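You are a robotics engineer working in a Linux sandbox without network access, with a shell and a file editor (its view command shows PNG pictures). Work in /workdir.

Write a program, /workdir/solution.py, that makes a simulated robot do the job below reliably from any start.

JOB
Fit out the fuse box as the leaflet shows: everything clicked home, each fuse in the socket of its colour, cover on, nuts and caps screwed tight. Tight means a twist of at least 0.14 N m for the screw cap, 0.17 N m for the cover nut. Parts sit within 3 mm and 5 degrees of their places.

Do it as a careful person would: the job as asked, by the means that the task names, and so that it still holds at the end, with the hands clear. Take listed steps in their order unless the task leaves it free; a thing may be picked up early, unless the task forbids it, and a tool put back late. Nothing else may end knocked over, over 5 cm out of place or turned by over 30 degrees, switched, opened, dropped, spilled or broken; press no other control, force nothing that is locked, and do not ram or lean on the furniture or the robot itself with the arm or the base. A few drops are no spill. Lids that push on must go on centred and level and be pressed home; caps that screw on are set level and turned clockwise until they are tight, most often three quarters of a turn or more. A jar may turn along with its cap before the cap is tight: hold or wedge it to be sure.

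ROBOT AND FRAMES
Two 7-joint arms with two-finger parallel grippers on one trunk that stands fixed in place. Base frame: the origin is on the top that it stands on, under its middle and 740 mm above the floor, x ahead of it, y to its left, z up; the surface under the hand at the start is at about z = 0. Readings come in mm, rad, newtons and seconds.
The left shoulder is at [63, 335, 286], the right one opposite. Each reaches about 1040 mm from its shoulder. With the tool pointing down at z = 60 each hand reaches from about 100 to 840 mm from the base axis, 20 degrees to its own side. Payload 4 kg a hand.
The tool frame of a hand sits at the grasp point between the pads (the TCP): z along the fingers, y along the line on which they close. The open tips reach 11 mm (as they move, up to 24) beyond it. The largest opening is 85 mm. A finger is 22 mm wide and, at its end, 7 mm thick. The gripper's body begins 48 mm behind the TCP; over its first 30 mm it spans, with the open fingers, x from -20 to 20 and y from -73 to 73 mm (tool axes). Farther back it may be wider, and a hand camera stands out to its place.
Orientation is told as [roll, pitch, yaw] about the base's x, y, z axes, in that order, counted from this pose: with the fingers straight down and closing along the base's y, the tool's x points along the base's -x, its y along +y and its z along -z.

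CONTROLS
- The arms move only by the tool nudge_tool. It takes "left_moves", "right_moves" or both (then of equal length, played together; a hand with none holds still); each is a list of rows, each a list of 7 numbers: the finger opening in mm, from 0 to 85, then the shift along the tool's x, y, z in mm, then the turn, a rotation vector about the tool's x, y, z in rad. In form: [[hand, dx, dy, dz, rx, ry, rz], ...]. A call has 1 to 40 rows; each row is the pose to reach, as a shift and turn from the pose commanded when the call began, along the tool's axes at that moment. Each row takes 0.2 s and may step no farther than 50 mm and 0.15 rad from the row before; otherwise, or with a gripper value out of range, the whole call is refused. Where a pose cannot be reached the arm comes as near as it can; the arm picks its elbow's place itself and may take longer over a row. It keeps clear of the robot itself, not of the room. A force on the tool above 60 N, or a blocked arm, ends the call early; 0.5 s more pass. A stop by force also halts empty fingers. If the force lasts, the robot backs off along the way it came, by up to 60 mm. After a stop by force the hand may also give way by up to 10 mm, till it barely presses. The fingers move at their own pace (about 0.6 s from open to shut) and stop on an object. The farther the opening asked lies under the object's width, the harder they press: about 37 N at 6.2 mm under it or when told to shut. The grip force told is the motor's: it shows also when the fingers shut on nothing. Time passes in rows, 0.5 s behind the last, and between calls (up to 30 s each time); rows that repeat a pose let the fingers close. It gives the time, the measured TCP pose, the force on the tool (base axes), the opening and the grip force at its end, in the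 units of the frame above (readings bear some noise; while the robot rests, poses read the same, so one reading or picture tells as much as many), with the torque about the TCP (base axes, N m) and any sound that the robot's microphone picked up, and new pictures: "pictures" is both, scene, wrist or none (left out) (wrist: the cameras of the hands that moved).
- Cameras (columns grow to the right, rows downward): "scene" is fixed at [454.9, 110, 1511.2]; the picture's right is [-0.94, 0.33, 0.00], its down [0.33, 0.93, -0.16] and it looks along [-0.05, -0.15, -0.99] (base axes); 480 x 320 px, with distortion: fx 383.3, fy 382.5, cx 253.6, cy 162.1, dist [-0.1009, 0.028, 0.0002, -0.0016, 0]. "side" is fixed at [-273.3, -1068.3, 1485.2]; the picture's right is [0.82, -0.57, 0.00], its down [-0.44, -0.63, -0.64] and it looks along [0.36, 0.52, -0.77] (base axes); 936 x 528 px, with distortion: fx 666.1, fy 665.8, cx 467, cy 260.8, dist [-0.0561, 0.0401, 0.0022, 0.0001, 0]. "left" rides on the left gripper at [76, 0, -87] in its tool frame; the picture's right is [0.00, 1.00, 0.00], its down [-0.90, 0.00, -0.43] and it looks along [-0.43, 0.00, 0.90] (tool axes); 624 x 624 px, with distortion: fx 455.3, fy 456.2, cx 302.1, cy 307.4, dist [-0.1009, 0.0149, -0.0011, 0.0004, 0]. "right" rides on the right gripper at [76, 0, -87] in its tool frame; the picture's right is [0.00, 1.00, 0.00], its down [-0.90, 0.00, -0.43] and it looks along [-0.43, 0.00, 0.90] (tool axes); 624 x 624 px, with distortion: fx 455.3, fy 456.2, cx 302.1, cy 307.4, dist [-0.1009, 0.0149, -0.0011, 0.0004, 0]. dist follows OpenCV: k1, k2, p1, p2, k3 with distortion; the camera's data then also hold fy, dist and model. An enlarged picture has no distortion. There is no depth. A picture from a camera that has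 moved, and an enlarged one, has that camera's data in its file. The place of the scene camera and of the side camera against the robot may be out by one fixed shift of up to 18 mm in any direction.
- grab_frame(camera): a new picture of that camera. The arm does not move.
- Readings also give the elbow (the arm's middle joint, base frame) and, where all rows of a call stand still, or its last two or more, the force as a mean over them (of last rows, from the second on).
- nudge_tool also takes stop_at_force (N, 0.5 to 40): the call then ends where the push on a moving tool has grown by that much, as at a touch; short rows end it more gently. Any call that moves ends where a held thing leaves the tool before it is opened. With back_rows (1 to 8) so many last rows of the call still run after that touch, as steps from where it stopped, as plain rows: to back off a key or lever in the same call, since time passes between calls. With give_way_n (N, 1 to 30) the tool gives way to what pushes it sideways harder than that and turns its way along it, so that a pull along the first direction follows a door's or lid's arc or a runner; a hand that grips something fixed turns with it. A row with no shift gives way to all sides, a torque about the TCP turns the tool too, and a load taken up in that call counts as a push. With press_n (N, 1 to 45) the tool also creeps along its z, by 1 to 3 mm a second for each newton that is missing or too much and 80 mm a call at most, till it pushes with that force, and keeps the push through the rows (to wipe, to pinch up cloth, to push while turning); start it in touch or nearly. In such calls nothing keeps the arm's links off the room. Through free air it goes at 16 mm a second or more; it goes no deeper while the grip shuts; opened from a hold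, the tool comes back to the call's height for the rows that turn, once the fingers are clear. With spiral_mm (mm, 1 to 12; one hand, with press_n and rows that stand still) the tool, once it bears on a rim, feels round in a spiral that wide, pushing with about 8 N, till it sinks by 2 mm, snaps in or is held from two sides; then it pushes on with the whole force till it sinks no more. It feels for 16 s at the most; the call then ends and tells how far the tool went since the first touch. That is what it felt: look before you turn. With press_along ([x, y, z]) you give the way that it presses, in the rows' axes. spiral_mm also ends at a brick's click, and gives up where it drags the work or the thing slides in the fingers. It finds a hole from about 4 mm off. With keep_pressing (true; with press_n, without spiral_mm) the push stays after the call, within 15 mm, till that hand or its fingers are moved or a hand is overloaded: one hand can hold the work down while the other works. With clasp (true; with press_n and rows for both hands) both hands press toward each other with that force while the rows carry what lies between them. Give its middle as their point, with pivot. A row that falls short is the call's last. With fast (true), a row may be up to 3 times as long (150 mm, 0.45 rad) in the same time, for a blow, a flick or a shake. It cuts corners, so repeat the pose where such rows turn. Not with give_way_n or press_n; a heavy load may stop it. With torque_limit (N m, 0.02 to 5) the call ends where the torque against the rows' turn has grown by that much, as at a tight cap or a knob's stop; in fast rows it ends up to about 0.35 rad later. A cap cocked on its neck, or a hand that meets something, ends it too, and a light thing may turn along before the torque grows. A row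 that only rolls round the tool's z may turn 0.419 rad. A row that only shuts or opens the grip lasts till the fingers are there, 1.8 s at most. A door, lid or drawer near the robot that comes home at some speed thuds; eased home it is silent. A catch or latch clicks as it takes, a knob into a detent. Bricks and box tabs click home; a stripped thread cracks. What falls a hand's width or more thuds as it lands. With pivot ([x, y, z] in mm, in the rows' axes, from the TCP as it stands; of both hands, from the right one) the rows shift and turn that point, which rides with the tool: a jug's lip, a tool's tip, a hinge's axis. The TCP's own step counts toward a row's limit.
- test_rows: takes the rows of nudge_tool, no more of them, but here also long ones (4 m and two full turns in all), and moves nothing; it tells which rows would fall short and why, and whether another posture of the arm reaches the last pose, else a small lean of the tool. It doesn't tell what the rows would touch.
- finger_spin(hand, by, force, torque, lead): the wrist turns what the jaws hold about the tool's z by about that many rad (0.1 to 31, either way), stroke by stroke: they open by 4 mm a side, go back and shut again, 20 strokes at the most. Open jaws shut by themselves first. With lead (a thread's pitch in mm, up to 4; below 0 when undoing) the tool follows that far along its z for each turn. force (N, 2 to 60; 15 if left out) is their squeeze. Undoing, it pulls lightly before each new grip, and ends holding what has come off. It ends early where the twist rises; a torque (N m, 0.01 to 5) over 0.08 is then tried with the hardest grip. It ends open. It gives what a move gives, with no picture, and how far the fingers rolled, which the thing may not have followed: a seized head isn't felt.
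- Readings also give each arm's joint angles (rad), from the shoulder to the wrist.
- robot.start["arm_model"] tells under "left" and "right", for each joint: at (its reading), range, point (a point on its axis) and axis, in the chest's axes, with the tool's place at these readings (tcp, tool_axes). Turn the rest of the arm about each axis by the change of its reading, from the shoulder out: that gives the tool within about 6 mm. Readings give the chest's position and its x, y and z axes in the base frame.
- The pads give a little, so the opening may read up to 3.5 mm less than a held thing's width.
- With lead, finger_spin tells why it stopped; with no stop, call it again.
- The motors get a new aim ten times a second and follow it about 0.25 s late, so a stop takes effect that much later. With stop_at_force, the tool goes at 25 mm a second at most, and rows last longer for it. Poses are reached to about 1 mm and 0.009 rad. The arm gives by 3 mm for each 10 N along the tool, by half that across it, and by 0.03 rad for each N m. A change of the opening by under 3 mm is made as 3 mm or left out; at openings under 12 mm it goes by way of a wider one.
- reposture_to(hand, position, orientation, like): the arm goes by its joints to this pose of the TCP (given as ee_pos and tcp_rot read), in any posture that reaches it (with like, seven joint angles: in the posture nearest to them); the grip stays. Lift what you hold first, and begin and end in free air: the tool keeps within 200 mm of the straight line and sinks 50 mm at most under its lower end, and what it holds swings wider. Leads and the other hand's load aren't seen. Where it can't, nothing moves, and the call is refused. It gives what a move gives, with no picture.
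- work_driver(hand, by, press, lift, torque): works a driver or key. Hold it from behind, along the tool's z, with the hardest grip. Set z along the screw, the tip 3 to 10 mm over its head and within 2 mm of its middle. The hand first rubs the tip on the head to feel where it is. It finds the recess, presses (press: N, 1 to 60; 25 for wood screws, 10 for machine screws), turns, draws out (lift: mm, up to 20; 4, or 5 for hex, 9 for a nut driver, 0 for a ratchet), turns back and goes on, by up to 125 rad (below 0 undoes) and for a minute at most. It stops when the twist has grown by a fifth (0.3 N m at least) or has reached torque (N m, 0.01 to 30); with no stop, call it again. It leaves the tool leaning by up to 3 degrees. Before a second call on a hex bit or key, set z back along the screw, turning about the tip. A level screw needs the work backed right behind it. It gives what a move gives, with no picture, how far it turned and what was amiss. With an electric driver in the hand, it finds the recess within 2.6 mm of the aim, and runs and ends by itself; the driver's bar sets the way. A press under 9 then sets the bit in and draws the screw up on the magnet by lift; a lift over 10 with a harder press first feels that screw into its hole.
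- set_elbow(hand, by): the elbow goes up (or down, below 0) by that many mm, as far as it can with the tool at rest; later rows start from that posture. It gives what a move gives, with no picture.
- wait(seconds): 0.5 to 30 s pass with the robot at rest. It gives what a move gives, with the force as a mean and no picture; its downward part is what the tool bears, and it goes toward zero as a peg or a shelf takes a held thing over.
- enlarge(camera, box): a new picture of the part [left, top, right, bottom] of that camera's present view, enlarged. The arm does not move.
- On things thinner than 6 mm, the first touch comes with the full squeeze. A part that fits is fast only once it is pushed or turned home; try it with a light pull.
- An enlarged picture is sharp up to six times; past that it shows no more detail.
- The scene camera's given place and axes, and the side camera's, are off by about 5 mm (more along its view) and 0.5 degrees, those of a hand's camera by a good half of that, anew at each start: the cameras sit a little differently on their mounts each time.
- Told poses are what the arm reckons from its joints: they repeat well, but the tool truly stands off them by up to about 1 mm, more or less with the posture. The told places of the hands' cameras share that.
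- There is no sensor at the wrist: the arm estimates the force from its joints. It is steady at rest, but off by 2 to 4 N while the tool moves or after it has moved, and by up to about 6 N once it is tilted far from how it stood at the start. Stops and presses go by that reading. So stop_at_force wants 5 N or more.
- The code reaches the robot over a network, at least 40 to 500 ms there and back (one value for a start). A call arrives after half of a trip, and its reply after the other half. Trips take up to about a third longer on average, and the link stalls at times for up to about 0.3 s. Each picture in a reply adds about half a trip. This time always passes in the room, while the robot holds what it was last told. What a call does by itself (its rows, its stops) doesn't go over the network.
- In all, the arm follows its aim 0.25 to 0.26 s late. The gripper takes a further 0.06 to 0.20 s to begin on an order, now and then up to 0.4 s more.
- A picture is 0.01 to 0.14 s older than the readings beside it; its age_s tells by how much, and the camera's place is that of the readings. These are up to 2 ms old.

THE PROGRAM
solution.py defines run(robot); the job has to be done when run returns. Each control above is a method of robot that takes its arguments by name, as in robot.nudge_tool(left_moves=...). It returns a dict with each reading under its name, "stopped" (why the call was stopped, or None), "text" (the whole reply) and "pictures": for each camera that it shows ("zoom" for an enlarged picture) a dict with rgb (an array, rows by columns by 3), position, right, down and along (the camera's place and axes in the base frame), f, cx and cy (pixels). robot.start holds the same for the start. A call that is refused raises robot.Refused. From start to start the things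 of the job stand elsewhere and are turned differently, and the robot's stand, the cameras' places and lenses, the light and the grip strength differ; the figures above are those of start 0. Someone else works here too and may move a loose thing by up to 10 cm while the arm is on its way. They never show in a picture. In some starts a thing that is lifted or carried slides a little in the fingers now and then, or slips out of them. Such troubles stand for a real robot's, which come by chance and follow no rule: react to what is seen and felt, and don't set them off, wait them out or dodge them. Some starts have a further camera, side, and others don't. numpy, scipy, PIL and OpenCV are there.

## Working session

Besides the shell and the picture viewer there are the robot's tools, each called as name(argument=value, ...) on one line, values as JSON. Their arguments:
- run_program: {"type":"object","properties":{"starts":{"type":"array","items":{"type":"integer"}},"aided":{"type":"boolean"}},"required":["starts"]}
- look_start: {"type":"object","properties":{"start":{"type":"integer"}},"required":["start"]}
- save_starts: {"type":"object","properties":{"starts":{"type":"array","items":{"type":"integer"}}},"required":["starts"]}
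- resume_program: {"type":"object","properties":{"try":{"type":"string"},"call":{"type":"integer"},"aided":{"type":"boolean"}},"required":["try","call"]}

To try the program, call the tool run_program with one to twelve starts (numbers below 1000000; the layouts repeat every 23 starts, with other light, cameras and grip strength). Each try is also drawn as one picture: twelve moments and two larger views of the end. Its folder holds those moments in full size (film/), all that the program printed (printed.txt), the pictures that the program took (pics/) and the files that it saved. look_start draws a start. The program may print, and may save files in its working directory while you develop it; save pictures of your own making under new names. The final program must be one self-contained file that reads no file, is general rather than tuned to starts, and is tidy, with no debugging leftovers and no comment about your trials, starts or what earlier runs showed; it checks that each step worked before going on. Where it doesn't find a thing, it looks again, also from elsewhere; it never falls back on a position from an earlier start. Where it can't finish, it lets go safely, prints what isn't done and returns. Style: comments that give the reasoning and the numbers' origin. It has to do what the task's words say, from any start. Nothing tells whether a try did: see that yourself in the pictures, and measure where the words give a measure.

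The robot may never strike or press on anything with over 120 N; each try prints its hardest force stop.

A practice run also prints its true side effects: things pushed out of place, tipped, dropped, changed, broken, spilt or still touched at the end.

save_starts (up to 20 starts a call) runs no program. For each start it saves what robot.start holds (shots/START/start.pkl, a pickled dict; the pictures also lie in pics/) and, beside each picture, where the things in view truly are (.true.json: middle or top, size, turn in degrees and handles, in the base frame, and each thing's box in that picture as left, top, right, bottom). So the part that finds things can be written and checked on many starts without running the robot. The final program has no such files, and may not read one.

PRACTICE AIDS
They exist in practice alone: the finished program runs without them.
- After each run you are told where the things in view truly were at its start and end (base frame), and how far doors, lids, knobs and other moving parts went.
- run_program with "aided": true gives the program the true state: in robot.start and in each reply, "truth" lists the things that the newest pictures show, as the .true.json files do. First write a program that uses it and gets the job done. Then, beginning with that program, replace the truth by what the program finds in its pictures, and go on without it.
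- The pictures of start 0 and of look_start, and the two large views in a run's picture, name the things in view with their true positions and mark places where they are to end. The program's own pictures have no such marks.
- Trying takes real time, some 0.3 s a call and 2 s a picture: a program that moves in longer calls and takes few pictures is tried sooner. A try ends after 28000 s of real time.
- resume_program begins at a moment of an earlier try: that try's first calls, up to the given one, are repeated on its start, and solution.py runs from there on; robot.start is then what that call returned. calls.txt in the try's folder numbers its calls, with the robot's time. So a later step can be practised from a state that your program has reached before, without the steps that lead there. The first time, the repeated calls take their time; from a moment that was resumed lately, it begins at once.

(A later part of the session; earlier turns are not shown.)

```bash
cd /workdir; head -5 runs/035_start4608/calls.txt; wc -l runs/035_start4608/calls.txt; ls runs/035_start4608/pics | grep png | tr '\n' ' '; echo; sed -n 150,330p runs/035_start4608/calls.txt | tr '\n' ';'
```

```text
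1 3.6 s reposture_to
2 6.2 s reposture_to
3 8.6 s reposture_to
4 10.9 s reposture_to
5 11.7 s reposture_to
754 runs/035_start4608/calls.txt
000_left.png 000_right.png 000_scene.png 000_side.png 010_right.png 013_right.png 017_right.png 020_right.png 027_left.png 030_left.png 034_left.png 036_left.png 039_left.png 044_left.png 047_left.png 050_left.png 053_left.png 056_left.png 060_right.png 063_right.png 065_right.png 068_right.png 070_right.png 077_right.png 088_right.png 090_right.png 093_right.png 095_right.png 102_right.png 113_right.png 115_right.png 117_right.png 119_right.png 133_right.png 135_right.png 141_right.png 152_right.png 154_right.png 159_right.png 161_right.png 177_right.png 179_right.png 193_right.png 195_right.png 201_right.png 219_right.png 222_right.png 224_right.png 226_right.png 228_right.png 231_right.png 233_right.png 235_right.png 238_right.png 244_right.png 254_right.png 256_right.png 262_left.png 264_left.png 277_left.png 279_left.png 290_right.png 292_right.png 294_right.png 297_right.png 299_right.png 313_right.png 315_right.png 325_right.png 328_right.png 330_right.png 332_right.png 344_right.png 346_right.png 360_right.png 362_right.png 369_right.png 379_right.png 381_right.png 387_right.png 389_right.png 404_right.png 406_right.png 412_right.png 422_right.png 424_right.png 426_right.png 428_right.png 435_right.png 446_right.png 448_right.png 451_right.png 454_right.png 467_right.png 469_right.png 476_right.png 478_right.png 481_right.png 483_right.png 485_right.png 491_right.png 501_right.png 503_right.png 505_right.png 508_right.png 514_right.png 524_right.png 526_right.png 528_right.png 530_right.png 536_right.png 546_right.png 548_right.png 551_right.png 553_right.png 559_right.png 569_right.png 571_right.png 573_right.png 575_right.png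 586_right.png 588_right.png 595_right.png 605_right.png 607_right.png 609_right.png 611_right.png 617_right.png 627_right.png 629_right.png 636_left.png 638_left.png 645_left.png 655_left.png 657_left.png 662_right.png 664_right.png 670_right.png 684_right.png 686_right.png 688_right.png 690_right.png 696_right.png 710_right.png 712_right.png 714_right.png 716_right.png 722_right.png 734_right.png 736_right.png 738_right.png 740_right.png 746_right.png 758_right.png 760_right.png 763_right.png 765_right.png 772_right.png 784_right.png 786_right.png 788_right.png 790_right.png 796_right.png 809_right.png 811_right.png 
150 407.8 s nudge_tool;151 409.5 s nudge_tool;152 410.8 s nudge_tool;153 420.2 s reposture_to;154 421.9 s reposture_to;155 423.3 s nudge_tool;156 425.8 s nudge_tool;157 427.0 s nudge_tool;158 428.5 s nudge_tool;159 429.5 s nudge_tool;160 433.4 s reposture_to;161 434.4 s nudge_tool;162 434.4 s grab_frame;163 436.7 s nudge_tool;164 436.7 s grab_frame;165 438.5 s nudge_tool;166 439.6 s nudge_tool;167 441.2 s nudge_tool;168 443.9 s reposture_to;169 445.3 s nudge_tool;170 445.3 s grab_frame;171 446.4 s nudge_tool;172 447.1 s nudge_tool;173 447.9 s nudge_tool;174 449.4 s nudge_tool;175 450.9 s nudge_tool;176 452.5 s nudge_tool;177 453.5 s nudge_tool;178 454.8 s nudge_tool;179 455.6 s nudge_tool;180 458.1 s nudge_tool;181 460.6 s nudge_tool;182 461.6 s nudge_tool;183 462.6 s nudge_tool;184 464.0 s nudge_tool;185 470.9 s reposture_to;186 472.3 s nudge_tool;187 472.4 s grab_frame;188 475.7 s reposture_to;189 475.8 s grab_frame;190 494.6 s reposture_to;191 494.8 s grab_frame;192 497.4 s reposture_to;193 497.4 s grab_frame;194 499.9 s reposture_to;195 499.9 s grab_frame;196 502.2 s reposture_to;197 502.3 s grab_frame;198 505.6 s reposture_to;199 505.6 s grab_frame;200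 524.8 s reposture_to;201 524.9 s grab_frame;202 535.1 s nudge_tool;203 535.2 s grab_frame;204 536.9 s nudge_tool;205 537.9 s nudge_tool;206 540.0 s nudge_tool;207 542.5 s reposture_to;208 544.0 s nudge_tool;209 544.0 s grab_frame;210 545.0 s nudge_tool;211 546.0 s nudge_tool;212 546.8 s nudge_tool;213 548.3 s nudge_tool;214 549.9 s nudge_tool;215 551.3 s nudge_tool;216 552.9 s nudge_tool;217 556.4 s reposture_to;218 557.8 s nudge_tool;219 558.1 s grab_frame;220 561.4 s reposture_to;221 561.6 s grab_frame;222 578.2 s reposture_to;223 581.1 s reposture_to;224 583.6 s reposture_to;225 586.0 s reposture_to;226 586.0 s grab_frame;227 589.6 s nudge_tool;228 589.7 s grab_frame;229 591.1 s nudge_tool;230 592.6 s nudge_tool;231 594.1 s nudge_tool;232 597.3 s reposture_to;233 598.5 s nudge_tool;234 600.8 s nudge_tool;235 601.8 s nudge_tool;236 603.1 s nudge_tool;237 611.6 s reposture_to;238 613.3 s reposture_to;239 614.8 s nudge_tool;240 614.9 s grab_frame;241 616.9 s nudge_tool;242 616.9 s grab_frame;243 618.5 s nudge_tool;244 620.1 s nudge_tool;245 621.5 s nudge_tool;246 628.6 s reposture_to;247 629.8 s nudge_tool;248 633.1 s reposture_to;249 639.4 s reposture_to;250 642.4 s reposture_to;251 644.7 s reposture_to;252 644.7 s grab_frame;253 648.1 s reposture_to;254 648.2 s grab_frame;255 656.5 s reposture_to;256 656.5 s grab_frame;257 661.4 s reposture_to;258 662.4 s nudge_tool;259 662.5 s grab_frame;260 665.1 s nudge_tool;261 665.2 s grab_frame;262 666.7 s nudge_tool;263 668.2 s nudge_tool;264 669.6 s nudge_tool;265 673.2 s reposture_to;266 682.8 s reposture_to;267 684.1 s nudge_tool;268 686.7 s nudge_tool;269 687.7 s nudge_tool;270 689.2 s nudge_tool;271 690.2 s nudge_tool;272 694.2 s reposture_to;273 695.2 s nudge_tool;274 695.3 s grab_frame;275 697.0 s nudge_tool;276 697.0 s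 grab_frame;277 698.8 s nudge_tool;278 699.8 s nudge_tool;279 701.2 s nudge_tool;280 703.7 s reposture_to;281 704.8 s nudge_tool;282 705.7 s nudge_tool;283 707.3 s nudge_tool;284 715.1 s reposture_to;285 716.5 s nudge_tool;286 716.6 s grab_frame;287 719.9 s reposture_to;288 720.0 s grab_frame;289 749.9 s reposture_to;290 750.0 s grab_frame;291 752.3 s nudge_tool;292 752.4 s grab_frame;293 754.0 s nudge_tool;294 755.5 s nudge_tool;295 756.9 s nudge_tool;296 761.3 s reposture_to;297 762.5 s nudge_tool;298 764.9 s nudge_tool;299 765.9 s nudge_tool;300 767.2 s nudge_tool;301 772.6 s reposture_to;302 773.6 s nudge_tool;303 773.7 s grab_frame;304 775.9 s nudge_tool;305 775.9 s grab_frame;306 777.4 s nudge_tool;307 778.9 s nudge_tool;308 780.3 s nudge_tool;309 782.5 s reposture_to;310 788.9 s reposture_to;311 790.0 s nudge_tool;312 792.4 s nudge_tool;313 793.4 s nudge_tool;314 794.9 s nudge_tool;315 796.1 s nudge_tool;316 803.5 s reposture_to;317 804.5 s nudge_tool;318 804.5 s grab_frame;319 806.5 s nudge_tool;320 806.6 s grab_frame;321 808.3 s nudge_tool;322 809.5 s nudge_tool;323 810.9 s nudge_tool;324 813.5 s reposture_to;325 819.4 s reposture_to;326 820.7 s nudge_tool;327 820.8 s grab_frame;328 821.9 s nudge_tool;329 822.9 s nudge_tool;330 823.7 s nudge_tool;
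```

View /workdir/runs/035_start4608/film.png

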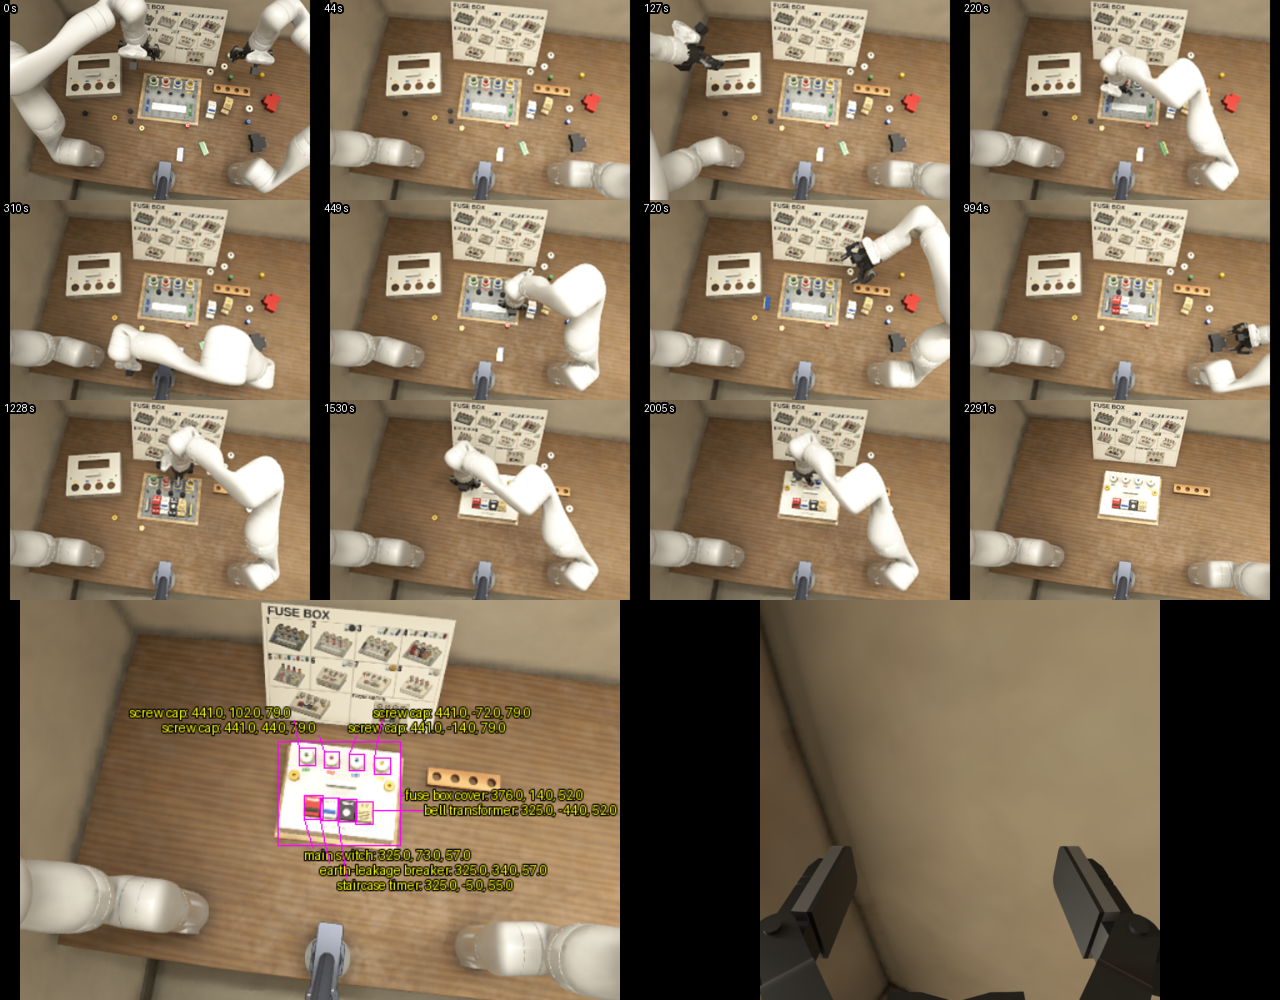

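```bash
cd /workdir/tmp; cat > t80.py <<'E'
import sys,cv2,numpy as np,glob
d=sys.argv[1]; ims=[]
for n in sys.argv[2:]:
    f=glob.glob(f'/workdir/runs/{d}/pics/{int(n):03d}_*.png')[0]
    im=cv2.imread(f); im=cv2.resize(im,(520,520),interpolation=cv2.INTER_AREA); cv2.putText(im,n,(3,18),0,.6,(0,255,255),2); ims.append(im)
ims+=[ims[0]*0]*(-len(ims)%3)
cv2.imwrite('m.png',np.vstack([np.hstack(ims[i:i+3]) for i in range(0,len(ims),3)]))
E
python t80.py 035_start4608 195 201 219 222 238 244 254 627 629
```

```text
(no output)
```

View /workdir/tmp/m.png

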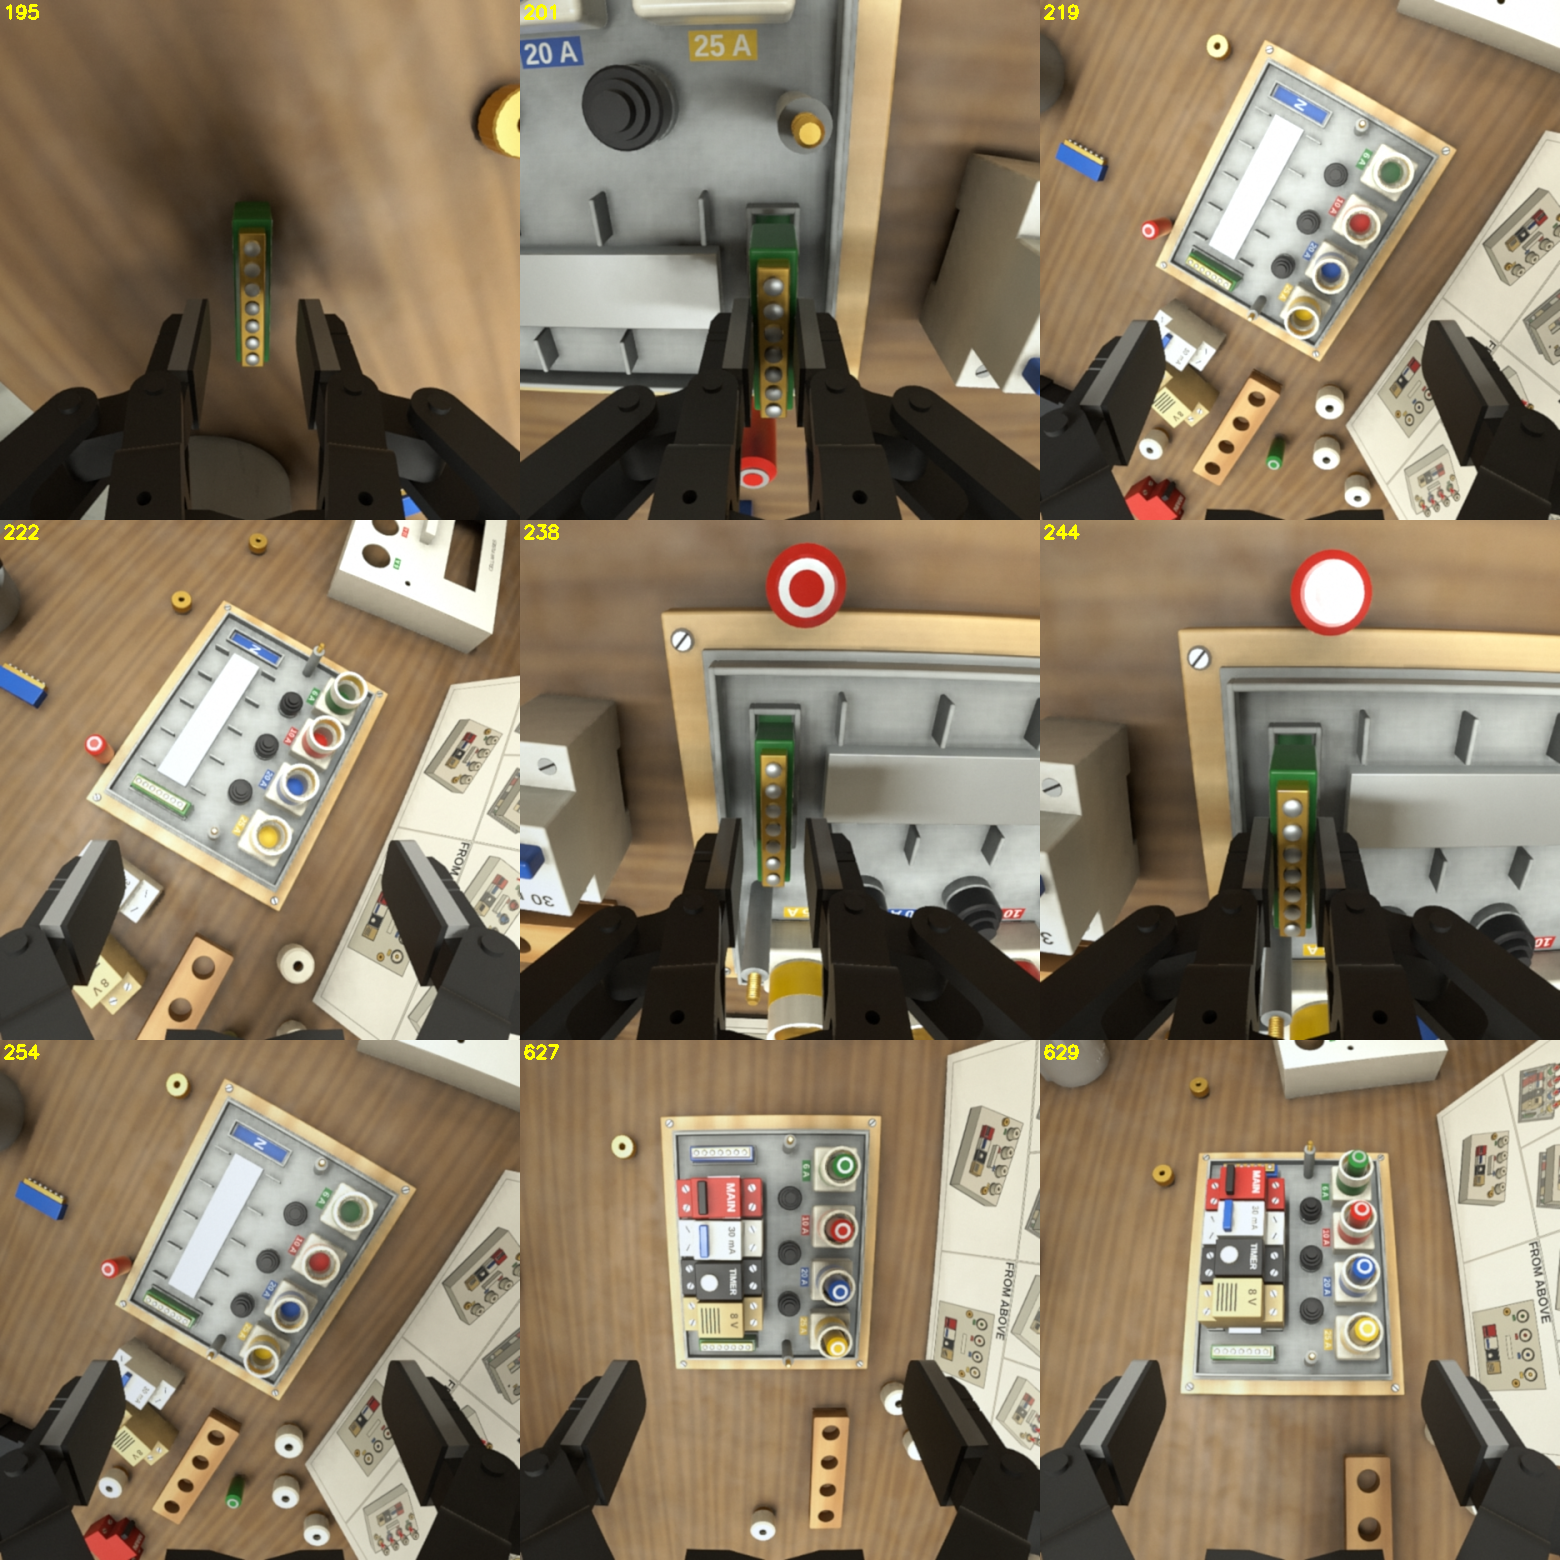

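```bash
cd /workdir; cat src/g_arm.py; cat src/h_plan.py
```

```text
# ------------------------------------------------------------------------------- the arms

class Trouble(Exception):
    """A step did not work as planned; it can be tried again."""


GIVE = 0.5  # mm that the commanded pose runs ahead for each newton pressed along the tool


class Arm:
    """One arm with its gripper and camera: its commands, and what it last read."""

    def __init__(self, robot, hand):
        self.robot, self.hand = robot, hand
        self.chain, self.camera = Chain(robot.start, hand), Camera()
        self.opening = WIDEST  # as commanded
        self.part = None  # the part in the fingers,
        self.held = None  # its pose in the tool's frame,
        self.held_width = None  # and the opening at which they stopped on it
        self.box = None  # the box's pose as this arm reckons it
        self.clicked = False  # whether a part has been heard to snap home
        self._read(robot.start)
        self.aim = self.T  # rows count from the commanded pose, which readings only come near
        self.adrift = False  # if the commanded pose is only roughly known, as after a push
        self.camera_pose = inverse(self.T) @ camera_pose(robot.start["pictures"][hand])

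    def _read(self, reply):
        def reading(name):
            return reply[f"{self.hand}_{name}"]

        self.T = pose(reading("ee_pos"), Rotation.from_euler("xyz", reading("tcp_rot")).as_matrix() @ TOOL_DOWN)
        self.q, self.width = np.array(reading("joint angles")), reading("opening")
        self.force = np.array(reading("force"))
        self.stopped = reply.get("stopped")
        self.clicked |= "snap" in str(reply.get("heard"))

    def _check(self, reply):
        """Read a move's reply, and notice if the part has left the fingers."""
        self._read(reply)
        if self.part is None:
            return
        if abs(self.width - self.held_width) > 3 or "left the tool" in (self.stopped or ""):
            part, self.part = self.part, None
            part.doubted = True
            self.lose_aim()
            raise Trouble(f"the {part.kind} slipped out of the fingers")
        self.part.T = self.T @ self.held

    def carried(self):
        """The hand and its load, as balls in the tool's frame."""
        balls = hand_balls(self.width)
        return balls if self.part is None else np.vstack([balls, balls_at(self.held, self.part.kind.balls)])

    def balls(self):
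        return np.hstack(self.chain.balls(self.q[None], self.carried()))[0]

    def go(self, q):
        """Move by the joints to a posture."""
        if self.part and q[5] * self.q[5] < 0:
            # With a load the robot only takes its wrist through the straight in a short move.
            straight = self.q + (q - self.q) * self.q[5] / (self.q[5] - q[5])
            for bend in np.sign([self.q[5], q[5]]) * WRIST_BEND:
                self._reposture(np.r_[straight[:5], bend, straight[6]])
        self._reposture(q)

    def _reposture(self, q):
        T = self.chain.tool(q)
        angles = Rotation.from_matrix(T[:3, :3] @ TOOL_DOWN).as_euler("xyz")
        reply = self.robot.reposture_to(hand=self.hand, position=T[:3, 3].tolist(),
                                        orientation=angles.tolist(), like=q.tolist())
        self.adrift = False
        self._check(reply)
        self._arrive(T)

    def move(self, T, opening=None, step=30, touch=None):
        """Move the tool straight to the pose T, by step mm a row.  With touch, stop where it
        meets that force, and tell whether it did."""
        way = inverse(self.aim) @ T
        way = np.r_[way[:3, 3], Rotation.from_matrix(way[:3, :3]).as_rotvec()]
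        count = int(min(40, max(length(way[:3]) / step, length(way[3:]) / 0.1) + 1))
        self._nudge(np.linspace(way / count, way, count), opening, **{"stop_at_force": touch} if touch else {})
        # A soft touch may hold the tool back without stopping the call.
        if touch and ("force on the tool changed" in self.stopped if self.stopped else length((self.T - T)[:3, 3]) > 3):
            self.lose_aim()
            return True
        adrift = self.adrift and length(way[:3]) < 20  # a short move may have ended still in touch
        self._arrive(T)
        self.adrift = adrift
        return False

    def _arrive(self, T):
        # Neither a pose out of reach nor a mild bump stops a call, so the readings have to tell.
        slack = 6 if self.adrift else 1
        if self.stopped or length((self.T - T)[:3, 3]) > 3 * slack or angle_between(self.T, T) > 0.04 * slack:
            self.lose_aim()
            raise Trouble(f"the {self.hand} hand fell short of its aim ({self.stopped})")
        self.aim, self.adrift = self.T if self.adrift else T, False

    def lose_aim(self):
        """Reckon the commanded pose anew: it lies as far beyond the measured one as the arm
        has given.  The next long move will show it exactly."""
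        push = -self.force @ self.T[:3, 2]
        self.aim, self.adrift = self.T @ pose(GIVE * push * (push > 8) * UP), True

    def _nudge(self, rows, opening=None, **options):
        self.opening = self.opening if opening is None else opening
        moves = [[float(self.opening), *row] for row in rows.tolist()]
        self._check(self.robot.nudge_tool(**{self.hand + "_moves": moves}, **options))

    def press(self, force, seconds=1.0, **options):
        """Push along the tool with a force."""
        self._nudge(np.zeros((round(seconds / 0.2), 6)), press_n=force, **options)
        self.lose_aim()

    def fingers(self, opening):
        self._nudge(np.zeros((1, 6)), opening)
        if self.stopped:
            self.lose_aim()

    def reach_for(self, part, grip):
        """Go straight to a grip on a part, gently, and shut the fingers."""
        T = part.T @ grip.T
        if self.move(T, step=15, touch=8) and length((self.T - T)[:3, 3]) > 1.5:
            part.doubted = True
            raise Trouble(f"the fingers met something on their way to the {part.kind}")
        self.held = inverse(grip.T)
        self.grasp(part, grip.width)

    def grasp(self, part, width):
        self.fingers(0)
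        # The pads' give takes up to 3.5 mm off the reading.
        if not -4 < self.width - width < 2:
            part.doubted = True
            raise Trouble(f"the fingers shut to {self.width} mm on a {part.kind} of {width} mm")
        # Shutting on it has brought the part to the middle between the pads and in line with them.
        self.part, self.held_width = part, self.width

    def release(self, opening):
        self.part = None
        self.fingers(opening)

    def spin(self, angle, torque, lead):
        """Screw what is between the fingers in or out by an angle at most, and end with them open.
        Returns the angle rolled and whether the torque was reached."""
        self.part = None
        reply = self.robot.finger_spin(hand=self.hand, by=angle, force=15, torque=torque,
                                       lead=lead if angle > 0 else -lead)
        self._read(reply)
        self.opening = self.width
        self.lose_aim()
        log("   spin", {k: v for k, v in reply.items() if not k.startswith(("left_", "right_", "chest", "text", "pict", "truth"))})  # dev
        return abs(reply["fingers rolled"]), "rose to the torque" in (self.stopped or "")

    def picture(self, rest_of_robot=None):
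        """A new picture, with the hand masked out; or the whole robot, if its other balls are given."""
        picture = self.robot.grab_frame(camera=self.hand)["pictures"][self.hand]
        # The camera's told place lies up to 2 mm off that of the tool that carries it, in a
        # direction that doesn't turn with the hand.  It is the tool's place that counts.
        picture = {**picture, "position": placed(self.T, self.camera_pose[:3, 3])}
        links = self.chain.balls(self.q[None], hand_balls(self.width))
        in_front = links[3][0] if rest_of_robot is None else np.vstack([rest_of_robot, *np.hstack(links)])
        return View(picture, self.camera, in_front)


# ------------------------------------------------------------------------------ planning

# Out of the way: the arm stands nearly straight up over its own foot.
PARKED = np.array([0, -0.05, 0, 0.55, 0, 0.6, 0])
FOLDED = np.array([0, 0, 0, 1.4, 0, 1.7, 0])  # the hand hangs 470 mm high, 320 mm from the foot
TUCKED = np.array([0, -0.35, 0, 1.55, 0, 1.9, 0])  # elbow and hand are both 150 mm from the foot
ARM_MARGIN = [0, 0, 0, 10]  # the robot stops short when one arm comes about this near to the other
BACK = 110.0  # a part this far ahead of its grip is in the middle of the hand camera's picture
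LIFT = 110.0  # lifted this far, a part passes over the tallest things (96 mm)
HAND_CHANGE = 12.0  # seconds that it takes to park one arm and bring out the other
ONE_MORE_PICK = 35.0  # seconds, with an allowance for what may go wrong in it

# Places on the bench, 20 mm apart, as far as the arms reach.
CELLS = np.array(list(itertools.product(range(-260, 861, 20), range(-1060, 861, 20), [0])), float)


# What a visit is for.  RESCUE is to take a part from a tight place, with next to no margins.
TAKE, RESCUE, LEAVE, FIT = range(4)


class Visit:
    """How an arm comes to a part that stands at a pose, to take it or to leave it there.

    free and laden are the tool's ways out from there, with open fingers and with the part;
    q, q_free and q_laden are the postures there and at their outer ends.
    """

    def __init__(self, arm, grip, at, purpose, opening, lifts):
        self.arm, self.grip, self.at, self.purpose, self.opening = arm, grip, at, purpose, opening
        self.T = at @ grip.T
        back = self.T @ pose((0, 0, -BACK))
        self.free = [back] if back[2, 3] > 125 else [back, raised(back, 150 - back[2, 3])]
        self.laden = [raised(self.T, LIFT)] if lifts else self.free
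        self.q = self.q_free = self.q_laden = None
        self.cost = None


def lean_cost(tools):
    """Leaning costs room and sureness; like all costs here it is reckoned in seconds."""
    return 8 * np.arccos(-tools[..., 2, 2].clip(-1, 1)) ** 2


class Planner:
    """Knows what stands where, and finds grips, postures and routes that keep clear of it."""

    def __init__(self, arms):
        self.arms, self.in_use = arms, None
        self.box, self.furniture, self.parts = None, UNKNOWN_ROOM, []
        self.chance = np.random.default_rng(0)
        # The rest of the robot while an arm works: the mast and the other arm, parked.
        self.spheres = {self.other(arm): np.vstack(
            [MAST, np.hstack(arm.chain.balls(PARKED[None], hand_balls(WIDEST)))[0] + ARM_MARGIN]) for arm in arms}
        self.shunned = []  # arms with postures that have been tried without success

    def things(self, but=None):
        """The things whose places are known."""
        return self.furniture + [part for part in self.parts if part is not but and not part.doubted]

    def other(self, arm):
        return self.arms[arm is self.arms[0]]

    def on_bench(self, points, margin=0):
        x, y, _ = placed(inverse(self.box), points).T
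        return ((x > BENCH_X[0] + margin) & (x < BENCH_X[1] - margin)
                & (y > BENCH_Y[0] + margin) & (y < BENCH_Y[1] - margin))

    @staticmethod
    def link_gap(links, things, spheres, wander=0):
        """How far the arm's links keep from things, and its hand from the arm, if the elbow
        may be so many mm out of its place."""
        column, upper_arm, forearm, hand = links
        thicker = np.outer(np.r_[np.linspace(0, wander, 10), np.linspace(wander, 0, 8)], [0, 0, 0, 1])
        return np.minimum(gap(np.hstack([upper_arm, forearm]) + thicker, things, spheres),
                          gap_between(hand, np.hstack([column, upper_arm[:, :6]])) - 10)

    def room_at(self, arm, q, spheres):
        """For postures q, the clearance of the whole arm and its load: from the known things
        in one row, and from the clutter in another."""
        links, things = arm.chain.balls(q, arm.carried()), self.things(but=arm.part)
        known = np.minimum(gap(links[3], things + [BENCH_TOP], spheres), self.link_gap(links, things, spheres))
        return np.array([known, gap(links[3], [CLUTTER], MAST)])

    def posture(self, arm, T, coming_from):
        """The handiest posture for a pose in free air, or None."""
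        postures, awkward = arm.chain.postures(T)
        for i in np.argsort(awkward + travel_time(coming_from, postures))[:6]:
            q = arm.chain.follow(postures[i], T[None])
            if q is not None and self.room_at(arm, q, self.spheres[arm]).min() > 20:
                return q[0]
        return None

    def route(self, arm, goal, refused):
        """Postures by which the arm gets to the goal posture, the first not among refused; or None.

        reposture_to moves all joints evenly, and wants the tool within 200 mm of the straight
        line and at most 50 mm under its lower end.  This is a search for the quickest such
        legs, through raised and random postures, each leg checked when it comes up.
        """
        chain, spheres = arm.chain, np.vstack([MAST, self.other(arm).balls() + ARM_MARGIN])

        def passable(a, b):
            q = np.linspace(a, b, int(np.abs(b - a).max() / 0.03) + 3)
            tcp = chain.tool(q)[:, :3, 3]
            way = unit(tcp[-1] - tcp[0] + 1e-6)
            nearest = tcp[0] + np.outer(np.clip((tcp - tcp[0]) @ way, 0, length(tcp[-1] - tcp[0])), way)
            if length(tcp - nearest).max() > 170 or tcp[:, 2].min() < min(tcp[0, 2], tcp[-1, 2]) - 30:
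                return False
            room = self.room_at(arm, q, spheres)
            # Near an end that has less than 15 mm of room, that has to do.
            needed = np.min([np.full(room.shape, 15.0)]
                            + [room[:, [i]] - 3 + 0.1 * length(tcp - tcp[i]) for i, end in ((0, a), (-1, b))
                               if end is arm.q or end is goal], 0)
            return (room > needed).all()

        ends = np.array([arm.q, goal])
        lifted = [chain.follow(q, raised(chain.tool(q), np.array([height]))) for q in ends for height in (70, 160, 280)]
        near = np.vstack([ends, *(q for q in lifted if q is not None)])
        # Joint 1 swings the arm round at one height.  Joints 2, 4 and 6 draw it in, folded or
        # straight up, so that it can swing round freely.
        swung = [near + [swing, 0, 0, 0, 0, 0, 0] for swing in (-0.5, 0.5)]
        line = np.linspace(*ends, 5)
        folded, straight = (np.where(np.arange(7) % 2, np.copysign(q, line), line) for q in (FOLDED, PARKED))
        between = np.vstack([(line + folded) / 2, (folded + straight) / 2])
        # Tucked in, with its wrist as at either end, it even swings past a wall beside its foot.
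        tucked = [[swing, TUCKED[1] * np.sign(np.cos(q[2])), q[2], TUCKED[3], q[4], np.copysign(TUCKED[5], q[5]), q[6]]
                  for swing in line[:, 0] for q in ends]
        vias = np.vstack([line[1:-1], near[2:], *swung, folded, straight, between, tucked,
                          np.repeat(between, 4, 0) + self.chance.normal(0, 0.3, (40, 7)),
                          np.repeat(ends, 15, 0) + self.chance.normal(0, 0.2, (30, 7))])
        vias = vias[(chain.margin(vias) > 0.1) & (np.abs(vias[:, 5]) > WRIST_BEND)
                    & (chain.stretch(chain.tool(vias)) < STRETCH) & (self.room_at(arm, vias, spheres).min(0) > 20)]
        stops, reached = [arm.q, goal, *vias], set()
        # A load is carried low, so that it comes to no harm if it falls.
        tolls = 0.01 * chain.tool(np.array(stops))[:, 2, 3] * (arm.part is not None)
        queue = [(0.0, 0.0, [0])]
        while queue:
            _, time, path = heapq.heappop(queue)
            here = stops[path[-1]]
            if path[-1] in reached or len(path) > 1 and not passable(stops[path[-2]], here):
                continue
            if len(path) == 2 and any(np.array_equal(here, q) for q in refused):
                continue
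            if here is goal:
                return [stops[i] for i in path[1:]]
            reached.add(path[-1])
            for i, q in enumerate(stops):
                if i not in reached:
                    then = time + travel_time(here, q) + tolls[i]
                    heapq.heappush(queue, (then + (q is not goal) * travel_time(q, goal), then, path + [i]))
        return None

    def visit(self, arm, part, grip, poses, coming_from, purpose, tolls=0):
        """The best visit to the part in this grip, standing at one of poses; or None.
        Its cost takes in the pose's toll, and the way from a posture if one is given."""
        tools, tolls = poses @ grip.T, tolls + np.zeros(len(poses))
        taking, bold = purpose in (TAKE, RESCUE), purpose == RESCUE
        # The hand leans by 60 degrees at most, and its fingers close within 17 (or 40) of the level.
        usable = (tools[:, 2, 2] < -0.48) & (np.abs(tools[:, 2, 1]) < (0.65 if bold else 0.3)) & (tolls < np.inf)
        poses, tools, tolls = poses[usable], tools[usable], tolls[usable]
        if len(poses) == 0:
            return None
        things, spheres = self.things(but=part), self.spheres[arm]

        def room(balls, offsets):
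            if purpose == FIT:  # there the tips are meant to come close to the part's seat
                balls = balls[balls[:, 3] > 4]
            return gap(balls_at(offsets, balls), things, spheres, 10.0).min(0)

        steps = np.array([0, 8, 18, 30, 45, 65, 85, BACK])
        backing = tools @ pose(np.outer(-steps, UP))[:, None]
        shut = hand_balls(grip.width, padding=3)
        lifts = room(shut, raised(tools, steps[:, None] * LIFT / BACK)) > 1.5
        # 8 mm a side round the part if there is room, else 4, or if need be 1.5.
        openings = np.minimum(grip.width + np.array([16, 8, 3] if bold else [16, 8]), WIDEST)
        rooms = np.minimum([room(hand_balls(o, padding=3), backing) for o in openings], room(shut, tools[None]))
        rooms *= gap(balls_at(tools, shut), [BENCH_TOP], MAST) > 0.3
        cramped = 1.5 * np.maximum(8 - rooms, 0) + 10 * np.maximum(1.5 - rooms, 0) + [[0], [2], [10]][:len(openings)]
        cramped[rooms <= (0.2 if bold else 1.5)] = np.inf
        costs = tolls + lean_cost(tools) + cramped.min(0) + 4 * ~lifts + grip.doubt
        if taking:
            # The camera has to see the whole part, and judges its place badly from the side.
            corners = part.shape.centre + 0.6 * CUBE * part.shape.bounds
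            lines = np.linspace(placed(inverse(grip.T), corners), arm.camera_pose[:3, 3] - BACK * UP, 12)
            costs += 15 * (room(np.c_[lines.reshape(-1, 3), np.full(96, 4)], tools[None]) <= 0)
            steep = -(tools @ arm.camera_pose)[:, 2, 2]
            costs += np.where(steep > 0.5, 15 * np.maximum(0.7 - steep, 0), np.inf)

        options = []
        for i in np.flatnonzero(costs < np.inf):
            postures, awkward = arm.chain.postures(tools[i])
            total = costs[i] + awkward
            if coming_from is not None:
                flips = (not taking) & (postures[:, 5] * coming_from[5] < 0)
                total += travel_time(coming_from, postures) + 6 * flips
            for shunning, q in self.shunned:
                total += 15 * (shunning is arm) * (np.abs(postures - q).max(1) < 0.5)
            options += [(total[j], i, postures[j]) for j in np.argsort(total)[:3]]
        best = None
        for cost, i, q in sorted(options, key=lambda option: option[0])[:16]:
            if best and best.cost <= cost:
                break
            visit = Visit(arm, grip, poses[i], purpose, openings[cramped[:, i].argmin()], lifts[i])
            q = arm.chain.follow(q, np.array([visit.T, visit.free[0], visit.free[-1], visit.laden[-1]]))
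            if q is None or (q[:, 5] * np.sign(q[0, 5])).min() < WRIST_BEND:
                continue
            # In straight moves the elbow is the robot's to place.
            link_room = self.link_gap(arm.chain.balls(q, shut), things, spheres, wander=12).min()
            visit.q, _, visit.q_free, visit.q_laden = q
            visit.cost = cost + 0.7 * max(20 - link_room, 0)
            if link_room > 5 and not (best and best.cost <= visit.cost):
                best = visit
        return best

    def free_spots(self, part, near):
        """Places on the bench with room for a part and the fingers, each with its cost for
        being cramped or out of the way; the handiest first."""
        cells = CELLS[self.on_bench(CELLS, 90)]
        feet = np.array([[*arm.chain.shoulder[:2], 10, 100] for arm in self.arms])
        radius = length(part.shape.bounds[:2])
        room = gap(np.c_[cells + 5 * UP, np.full(len(cells), radius)][:, None],
                   self.things(but=part), np.vstack([MAST, feet]), 90.0)
        # An arm moves most freely at about 450 mm from its foot.
        ease = np.min([np.abs(length(cells[:, :2] - foot[:2]) - 450) for foot in feet], 0)
        costs = (length(cells - part.centre) + length(cells - near) + 3 * ease) / 150 + (90 - room) / 8
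        spots = []
        for i in np.argsort(costs):
            if room[i] > 25 and len(spots) < 25 and all(length(cells[i] - spot) > 80 for spot, _ in spots):
                spots.append((cells[i], costs[i]))
        return spots

    def plan(self, part, goal):
        """The next pick and place for a part, and whether that takes it to its goal; or None.

        A part goes into the box upright, held from straight above.  If it can't be taken like
        that where it is, it is first stood on a free spot; and if it can't be taken for that
        either, it is laid down another way round.  So it is home after up to two more moves."""
        kind, spots = part.kind, self.free_spots(part, goal[:3, 3])
        deep = [grip for grip in kind.grips if not grip.doubt]
        stands = [(pose(spot, turn(2, circle(12))) @ rest, toll) for rest in kind.rests for spot, toll in spots]

        def leave(arm, grip, moves, coming_from=None, least=np.inf):
            """The best visit that leaves the part so many moves from home, their cost included."""
            if moves == 0:
                return self.visit(arm, part, grip, kind.equivalents(goal), coming_from, FIT) if grip.fits else None
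            best, later = None, min(remaining(a, g, moves - 1) for a in self.arms for g in deep)
            for i, (poses, toll) in enumerate(stands[:len(spots)] if moves == 1 else stands):
                visit = (toll + later + lean_cost(poses[0] @ grip.T) < least
                         and self.visit(arm, part, grip, poses, coming_from, LEAVE))
                if visit and toll + later + visit.cost < least:
                    after = np.min([onward(a, i, moves - 1) + HAND_CHANGE * (a is not arm) for a in self.arms], 0)
                    visit = self.visit(arm, part, grip, poses, coming_from, LEAVE, toll + after)
                    if visit and visit.cost < least:
                        best, least = visit, visit.cost
            return best

        @functools.cache
        def remaining(arm, grip, moves):
            visit = leave(arm, grip, moves)
            return visit.cost if visit else np.inf

        @functools.cache
        def onward(arm, stand, moves):
            """What it costs for an arm to go on from each of a stand's poses."""
            poses = stands[stand][0]
            costs = np.full(1 if kind.is_round and abs(poses[0, 2, 2]) > 0.9 else len(poses), np.inf)
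            for grip in sorted(deep, key=lambda grip: remaining(arm, grip, moves)):
                for i in np.flatnonzero(costs > remaining(arm, grip, moves) + 3):
                    pick = self.visit(arm, part, grip, kind.equivalents(poses[i]), None, TAKE)
                    if pick:
                        costs[i] = min(costs[i], pick.cost + remaining(arm, grip, moves))
            return np.resize(costs, len(poses))

        def cost(pick):
            return pick.cost + HAND_CHANGE * (pick.arm is not self.in_use)

        best, least = None, np.inf
        for purpose, grips in ((TAKE, deep), (RESCUE, kind.grips)):
            picks = [self.visit(arm, part, grip, kind.equivalents(part.T), arm.q, purpose)
                     for arm in self.arms for grip in grips]
            for moves, pick in itertools.product(range(3), sorted(filter(None, picks), key=cost)[:24]):
                before = cost(pick) + moves * ONE_MORE_PICK
                # A spot's toll and the pick there come to 10 s at the least.
                place = before + 10 * moves < least and leave(pick.arm, pick.grip, moves, pick.q_laden, least - before)
                if place and before + place.cost < least:
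                    best, least = (pick, place, moves == 0), before + place.cost
            if best:
                break
        return best
```

```bash
cd /workdir; ls runs/035_start4616/pics | grep png | tr '\n' ' '; echo; wc -l runs/035_start4616/calls.txt; tail -3 runs/035_start4616/calls.txt; grep -l "click home" runs/0[23]*/printed.txt; grep -l "can't be gripped" runs/0[23]*/printed.txt
```

```text
000_left.png 000_right.png 000_scene.png 000_side.png 010_right.png 013_right.png 016_right.png 019_right.png 022_right.png 029_left.png 033_left.png 036_left.png 038_left.png 041_left.png 046_left.png 049_left.png 052_left.png 055_left.png 058_left.png 061_left.png 063_left.png 078_left.png 080_left.png 094_left.png 096_left.png 110_left.png 112_left.png 118_left.png 132_left.png 134_left.png 136_left.png 139_left.png 145_left.png 156_left.png 158_left.png 161_left.png 163_left.png 171_left.png 183_left.png 185_left.png 188_left.png 190_left.png 202_left.png 204_left.png 218_left.png 220_left.png 228_left.png 238_left.png 240_left.png 243_left.png 245_left.png 262_right.png 264_right.png 282_right.png 284_right.png 292_right.png 302_right.png 304_right.png 309_right.png 311_right.png 326_right.png 328_right.png 334_right.png 345_right.png 347_right.png 350_right.png 353_right.png 366_right.png 368_right.png 375_right.png 385_right.png 387_right.png 390_right.png 392_right.png 403_right.png 405_right.png 418_right.png 420_right.png 426_right.png 436_right.png 439_right.png 442_right.png 444_right.png 456_right.png 458_right.png 465_right.png 475_right.png 477_right.png 483_left.png 485_left.png 491_left.png 502_left.png 504_left.png 506_left.png 508_left.png 514_left.png 524_left.png 526_left.png 528_left.png 530_left.png 537_left.png 547_left.png 549_left.png 551_left.png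 553_left.png 559_left.png 569_left.png 571_left.png 573_left.png 576_left.png 583_left.png 585_left.png 587_left.png 589_left.png 591_left.png 593_left.png 595_left.png 598_left.png 600_left.png 602_left.png 604_left.png 606_left.png 608_left.png 610_left.png 613_left.png 615_left.png 617_left.png 619_left.png 621_left.png 623_left.png 630_left.png 640_left.png 642_left.png 646_left.png 648_left.png 660_left.png 662_left.png 668_left.png 682_left.png 684_left.png 687_left.png 689_left.png 701_left.png 703_left.png 709_left.png 724_left.png 726_left.png 729_left.png 731_left.png 738_left.png 750_left.png 752_left.png 754_left.png 756_left.png 758_left.png 769_left.png 771_left.png 777_left.png 789_left.png 791_left.png 793_left.png 795_left.png 801_left.png 813_left.png 815_left.png 820_right.png 822_right.png 828_right.png 840_right.png 842_right.png 
781 runs/035_start4616/calls.txt
779 2408.9 s grab_frame
780 2410.8 s reposture_to
781 2414.5 s reposture_to
runs/035_start4602/printed.txt
runs/035_start4604/printed.txt
runs/035_start4608/printed.txt
runs/020_start12/printed.txt
runs/021_start13/printed.txt
runs/035_start4616/printed.txt
```

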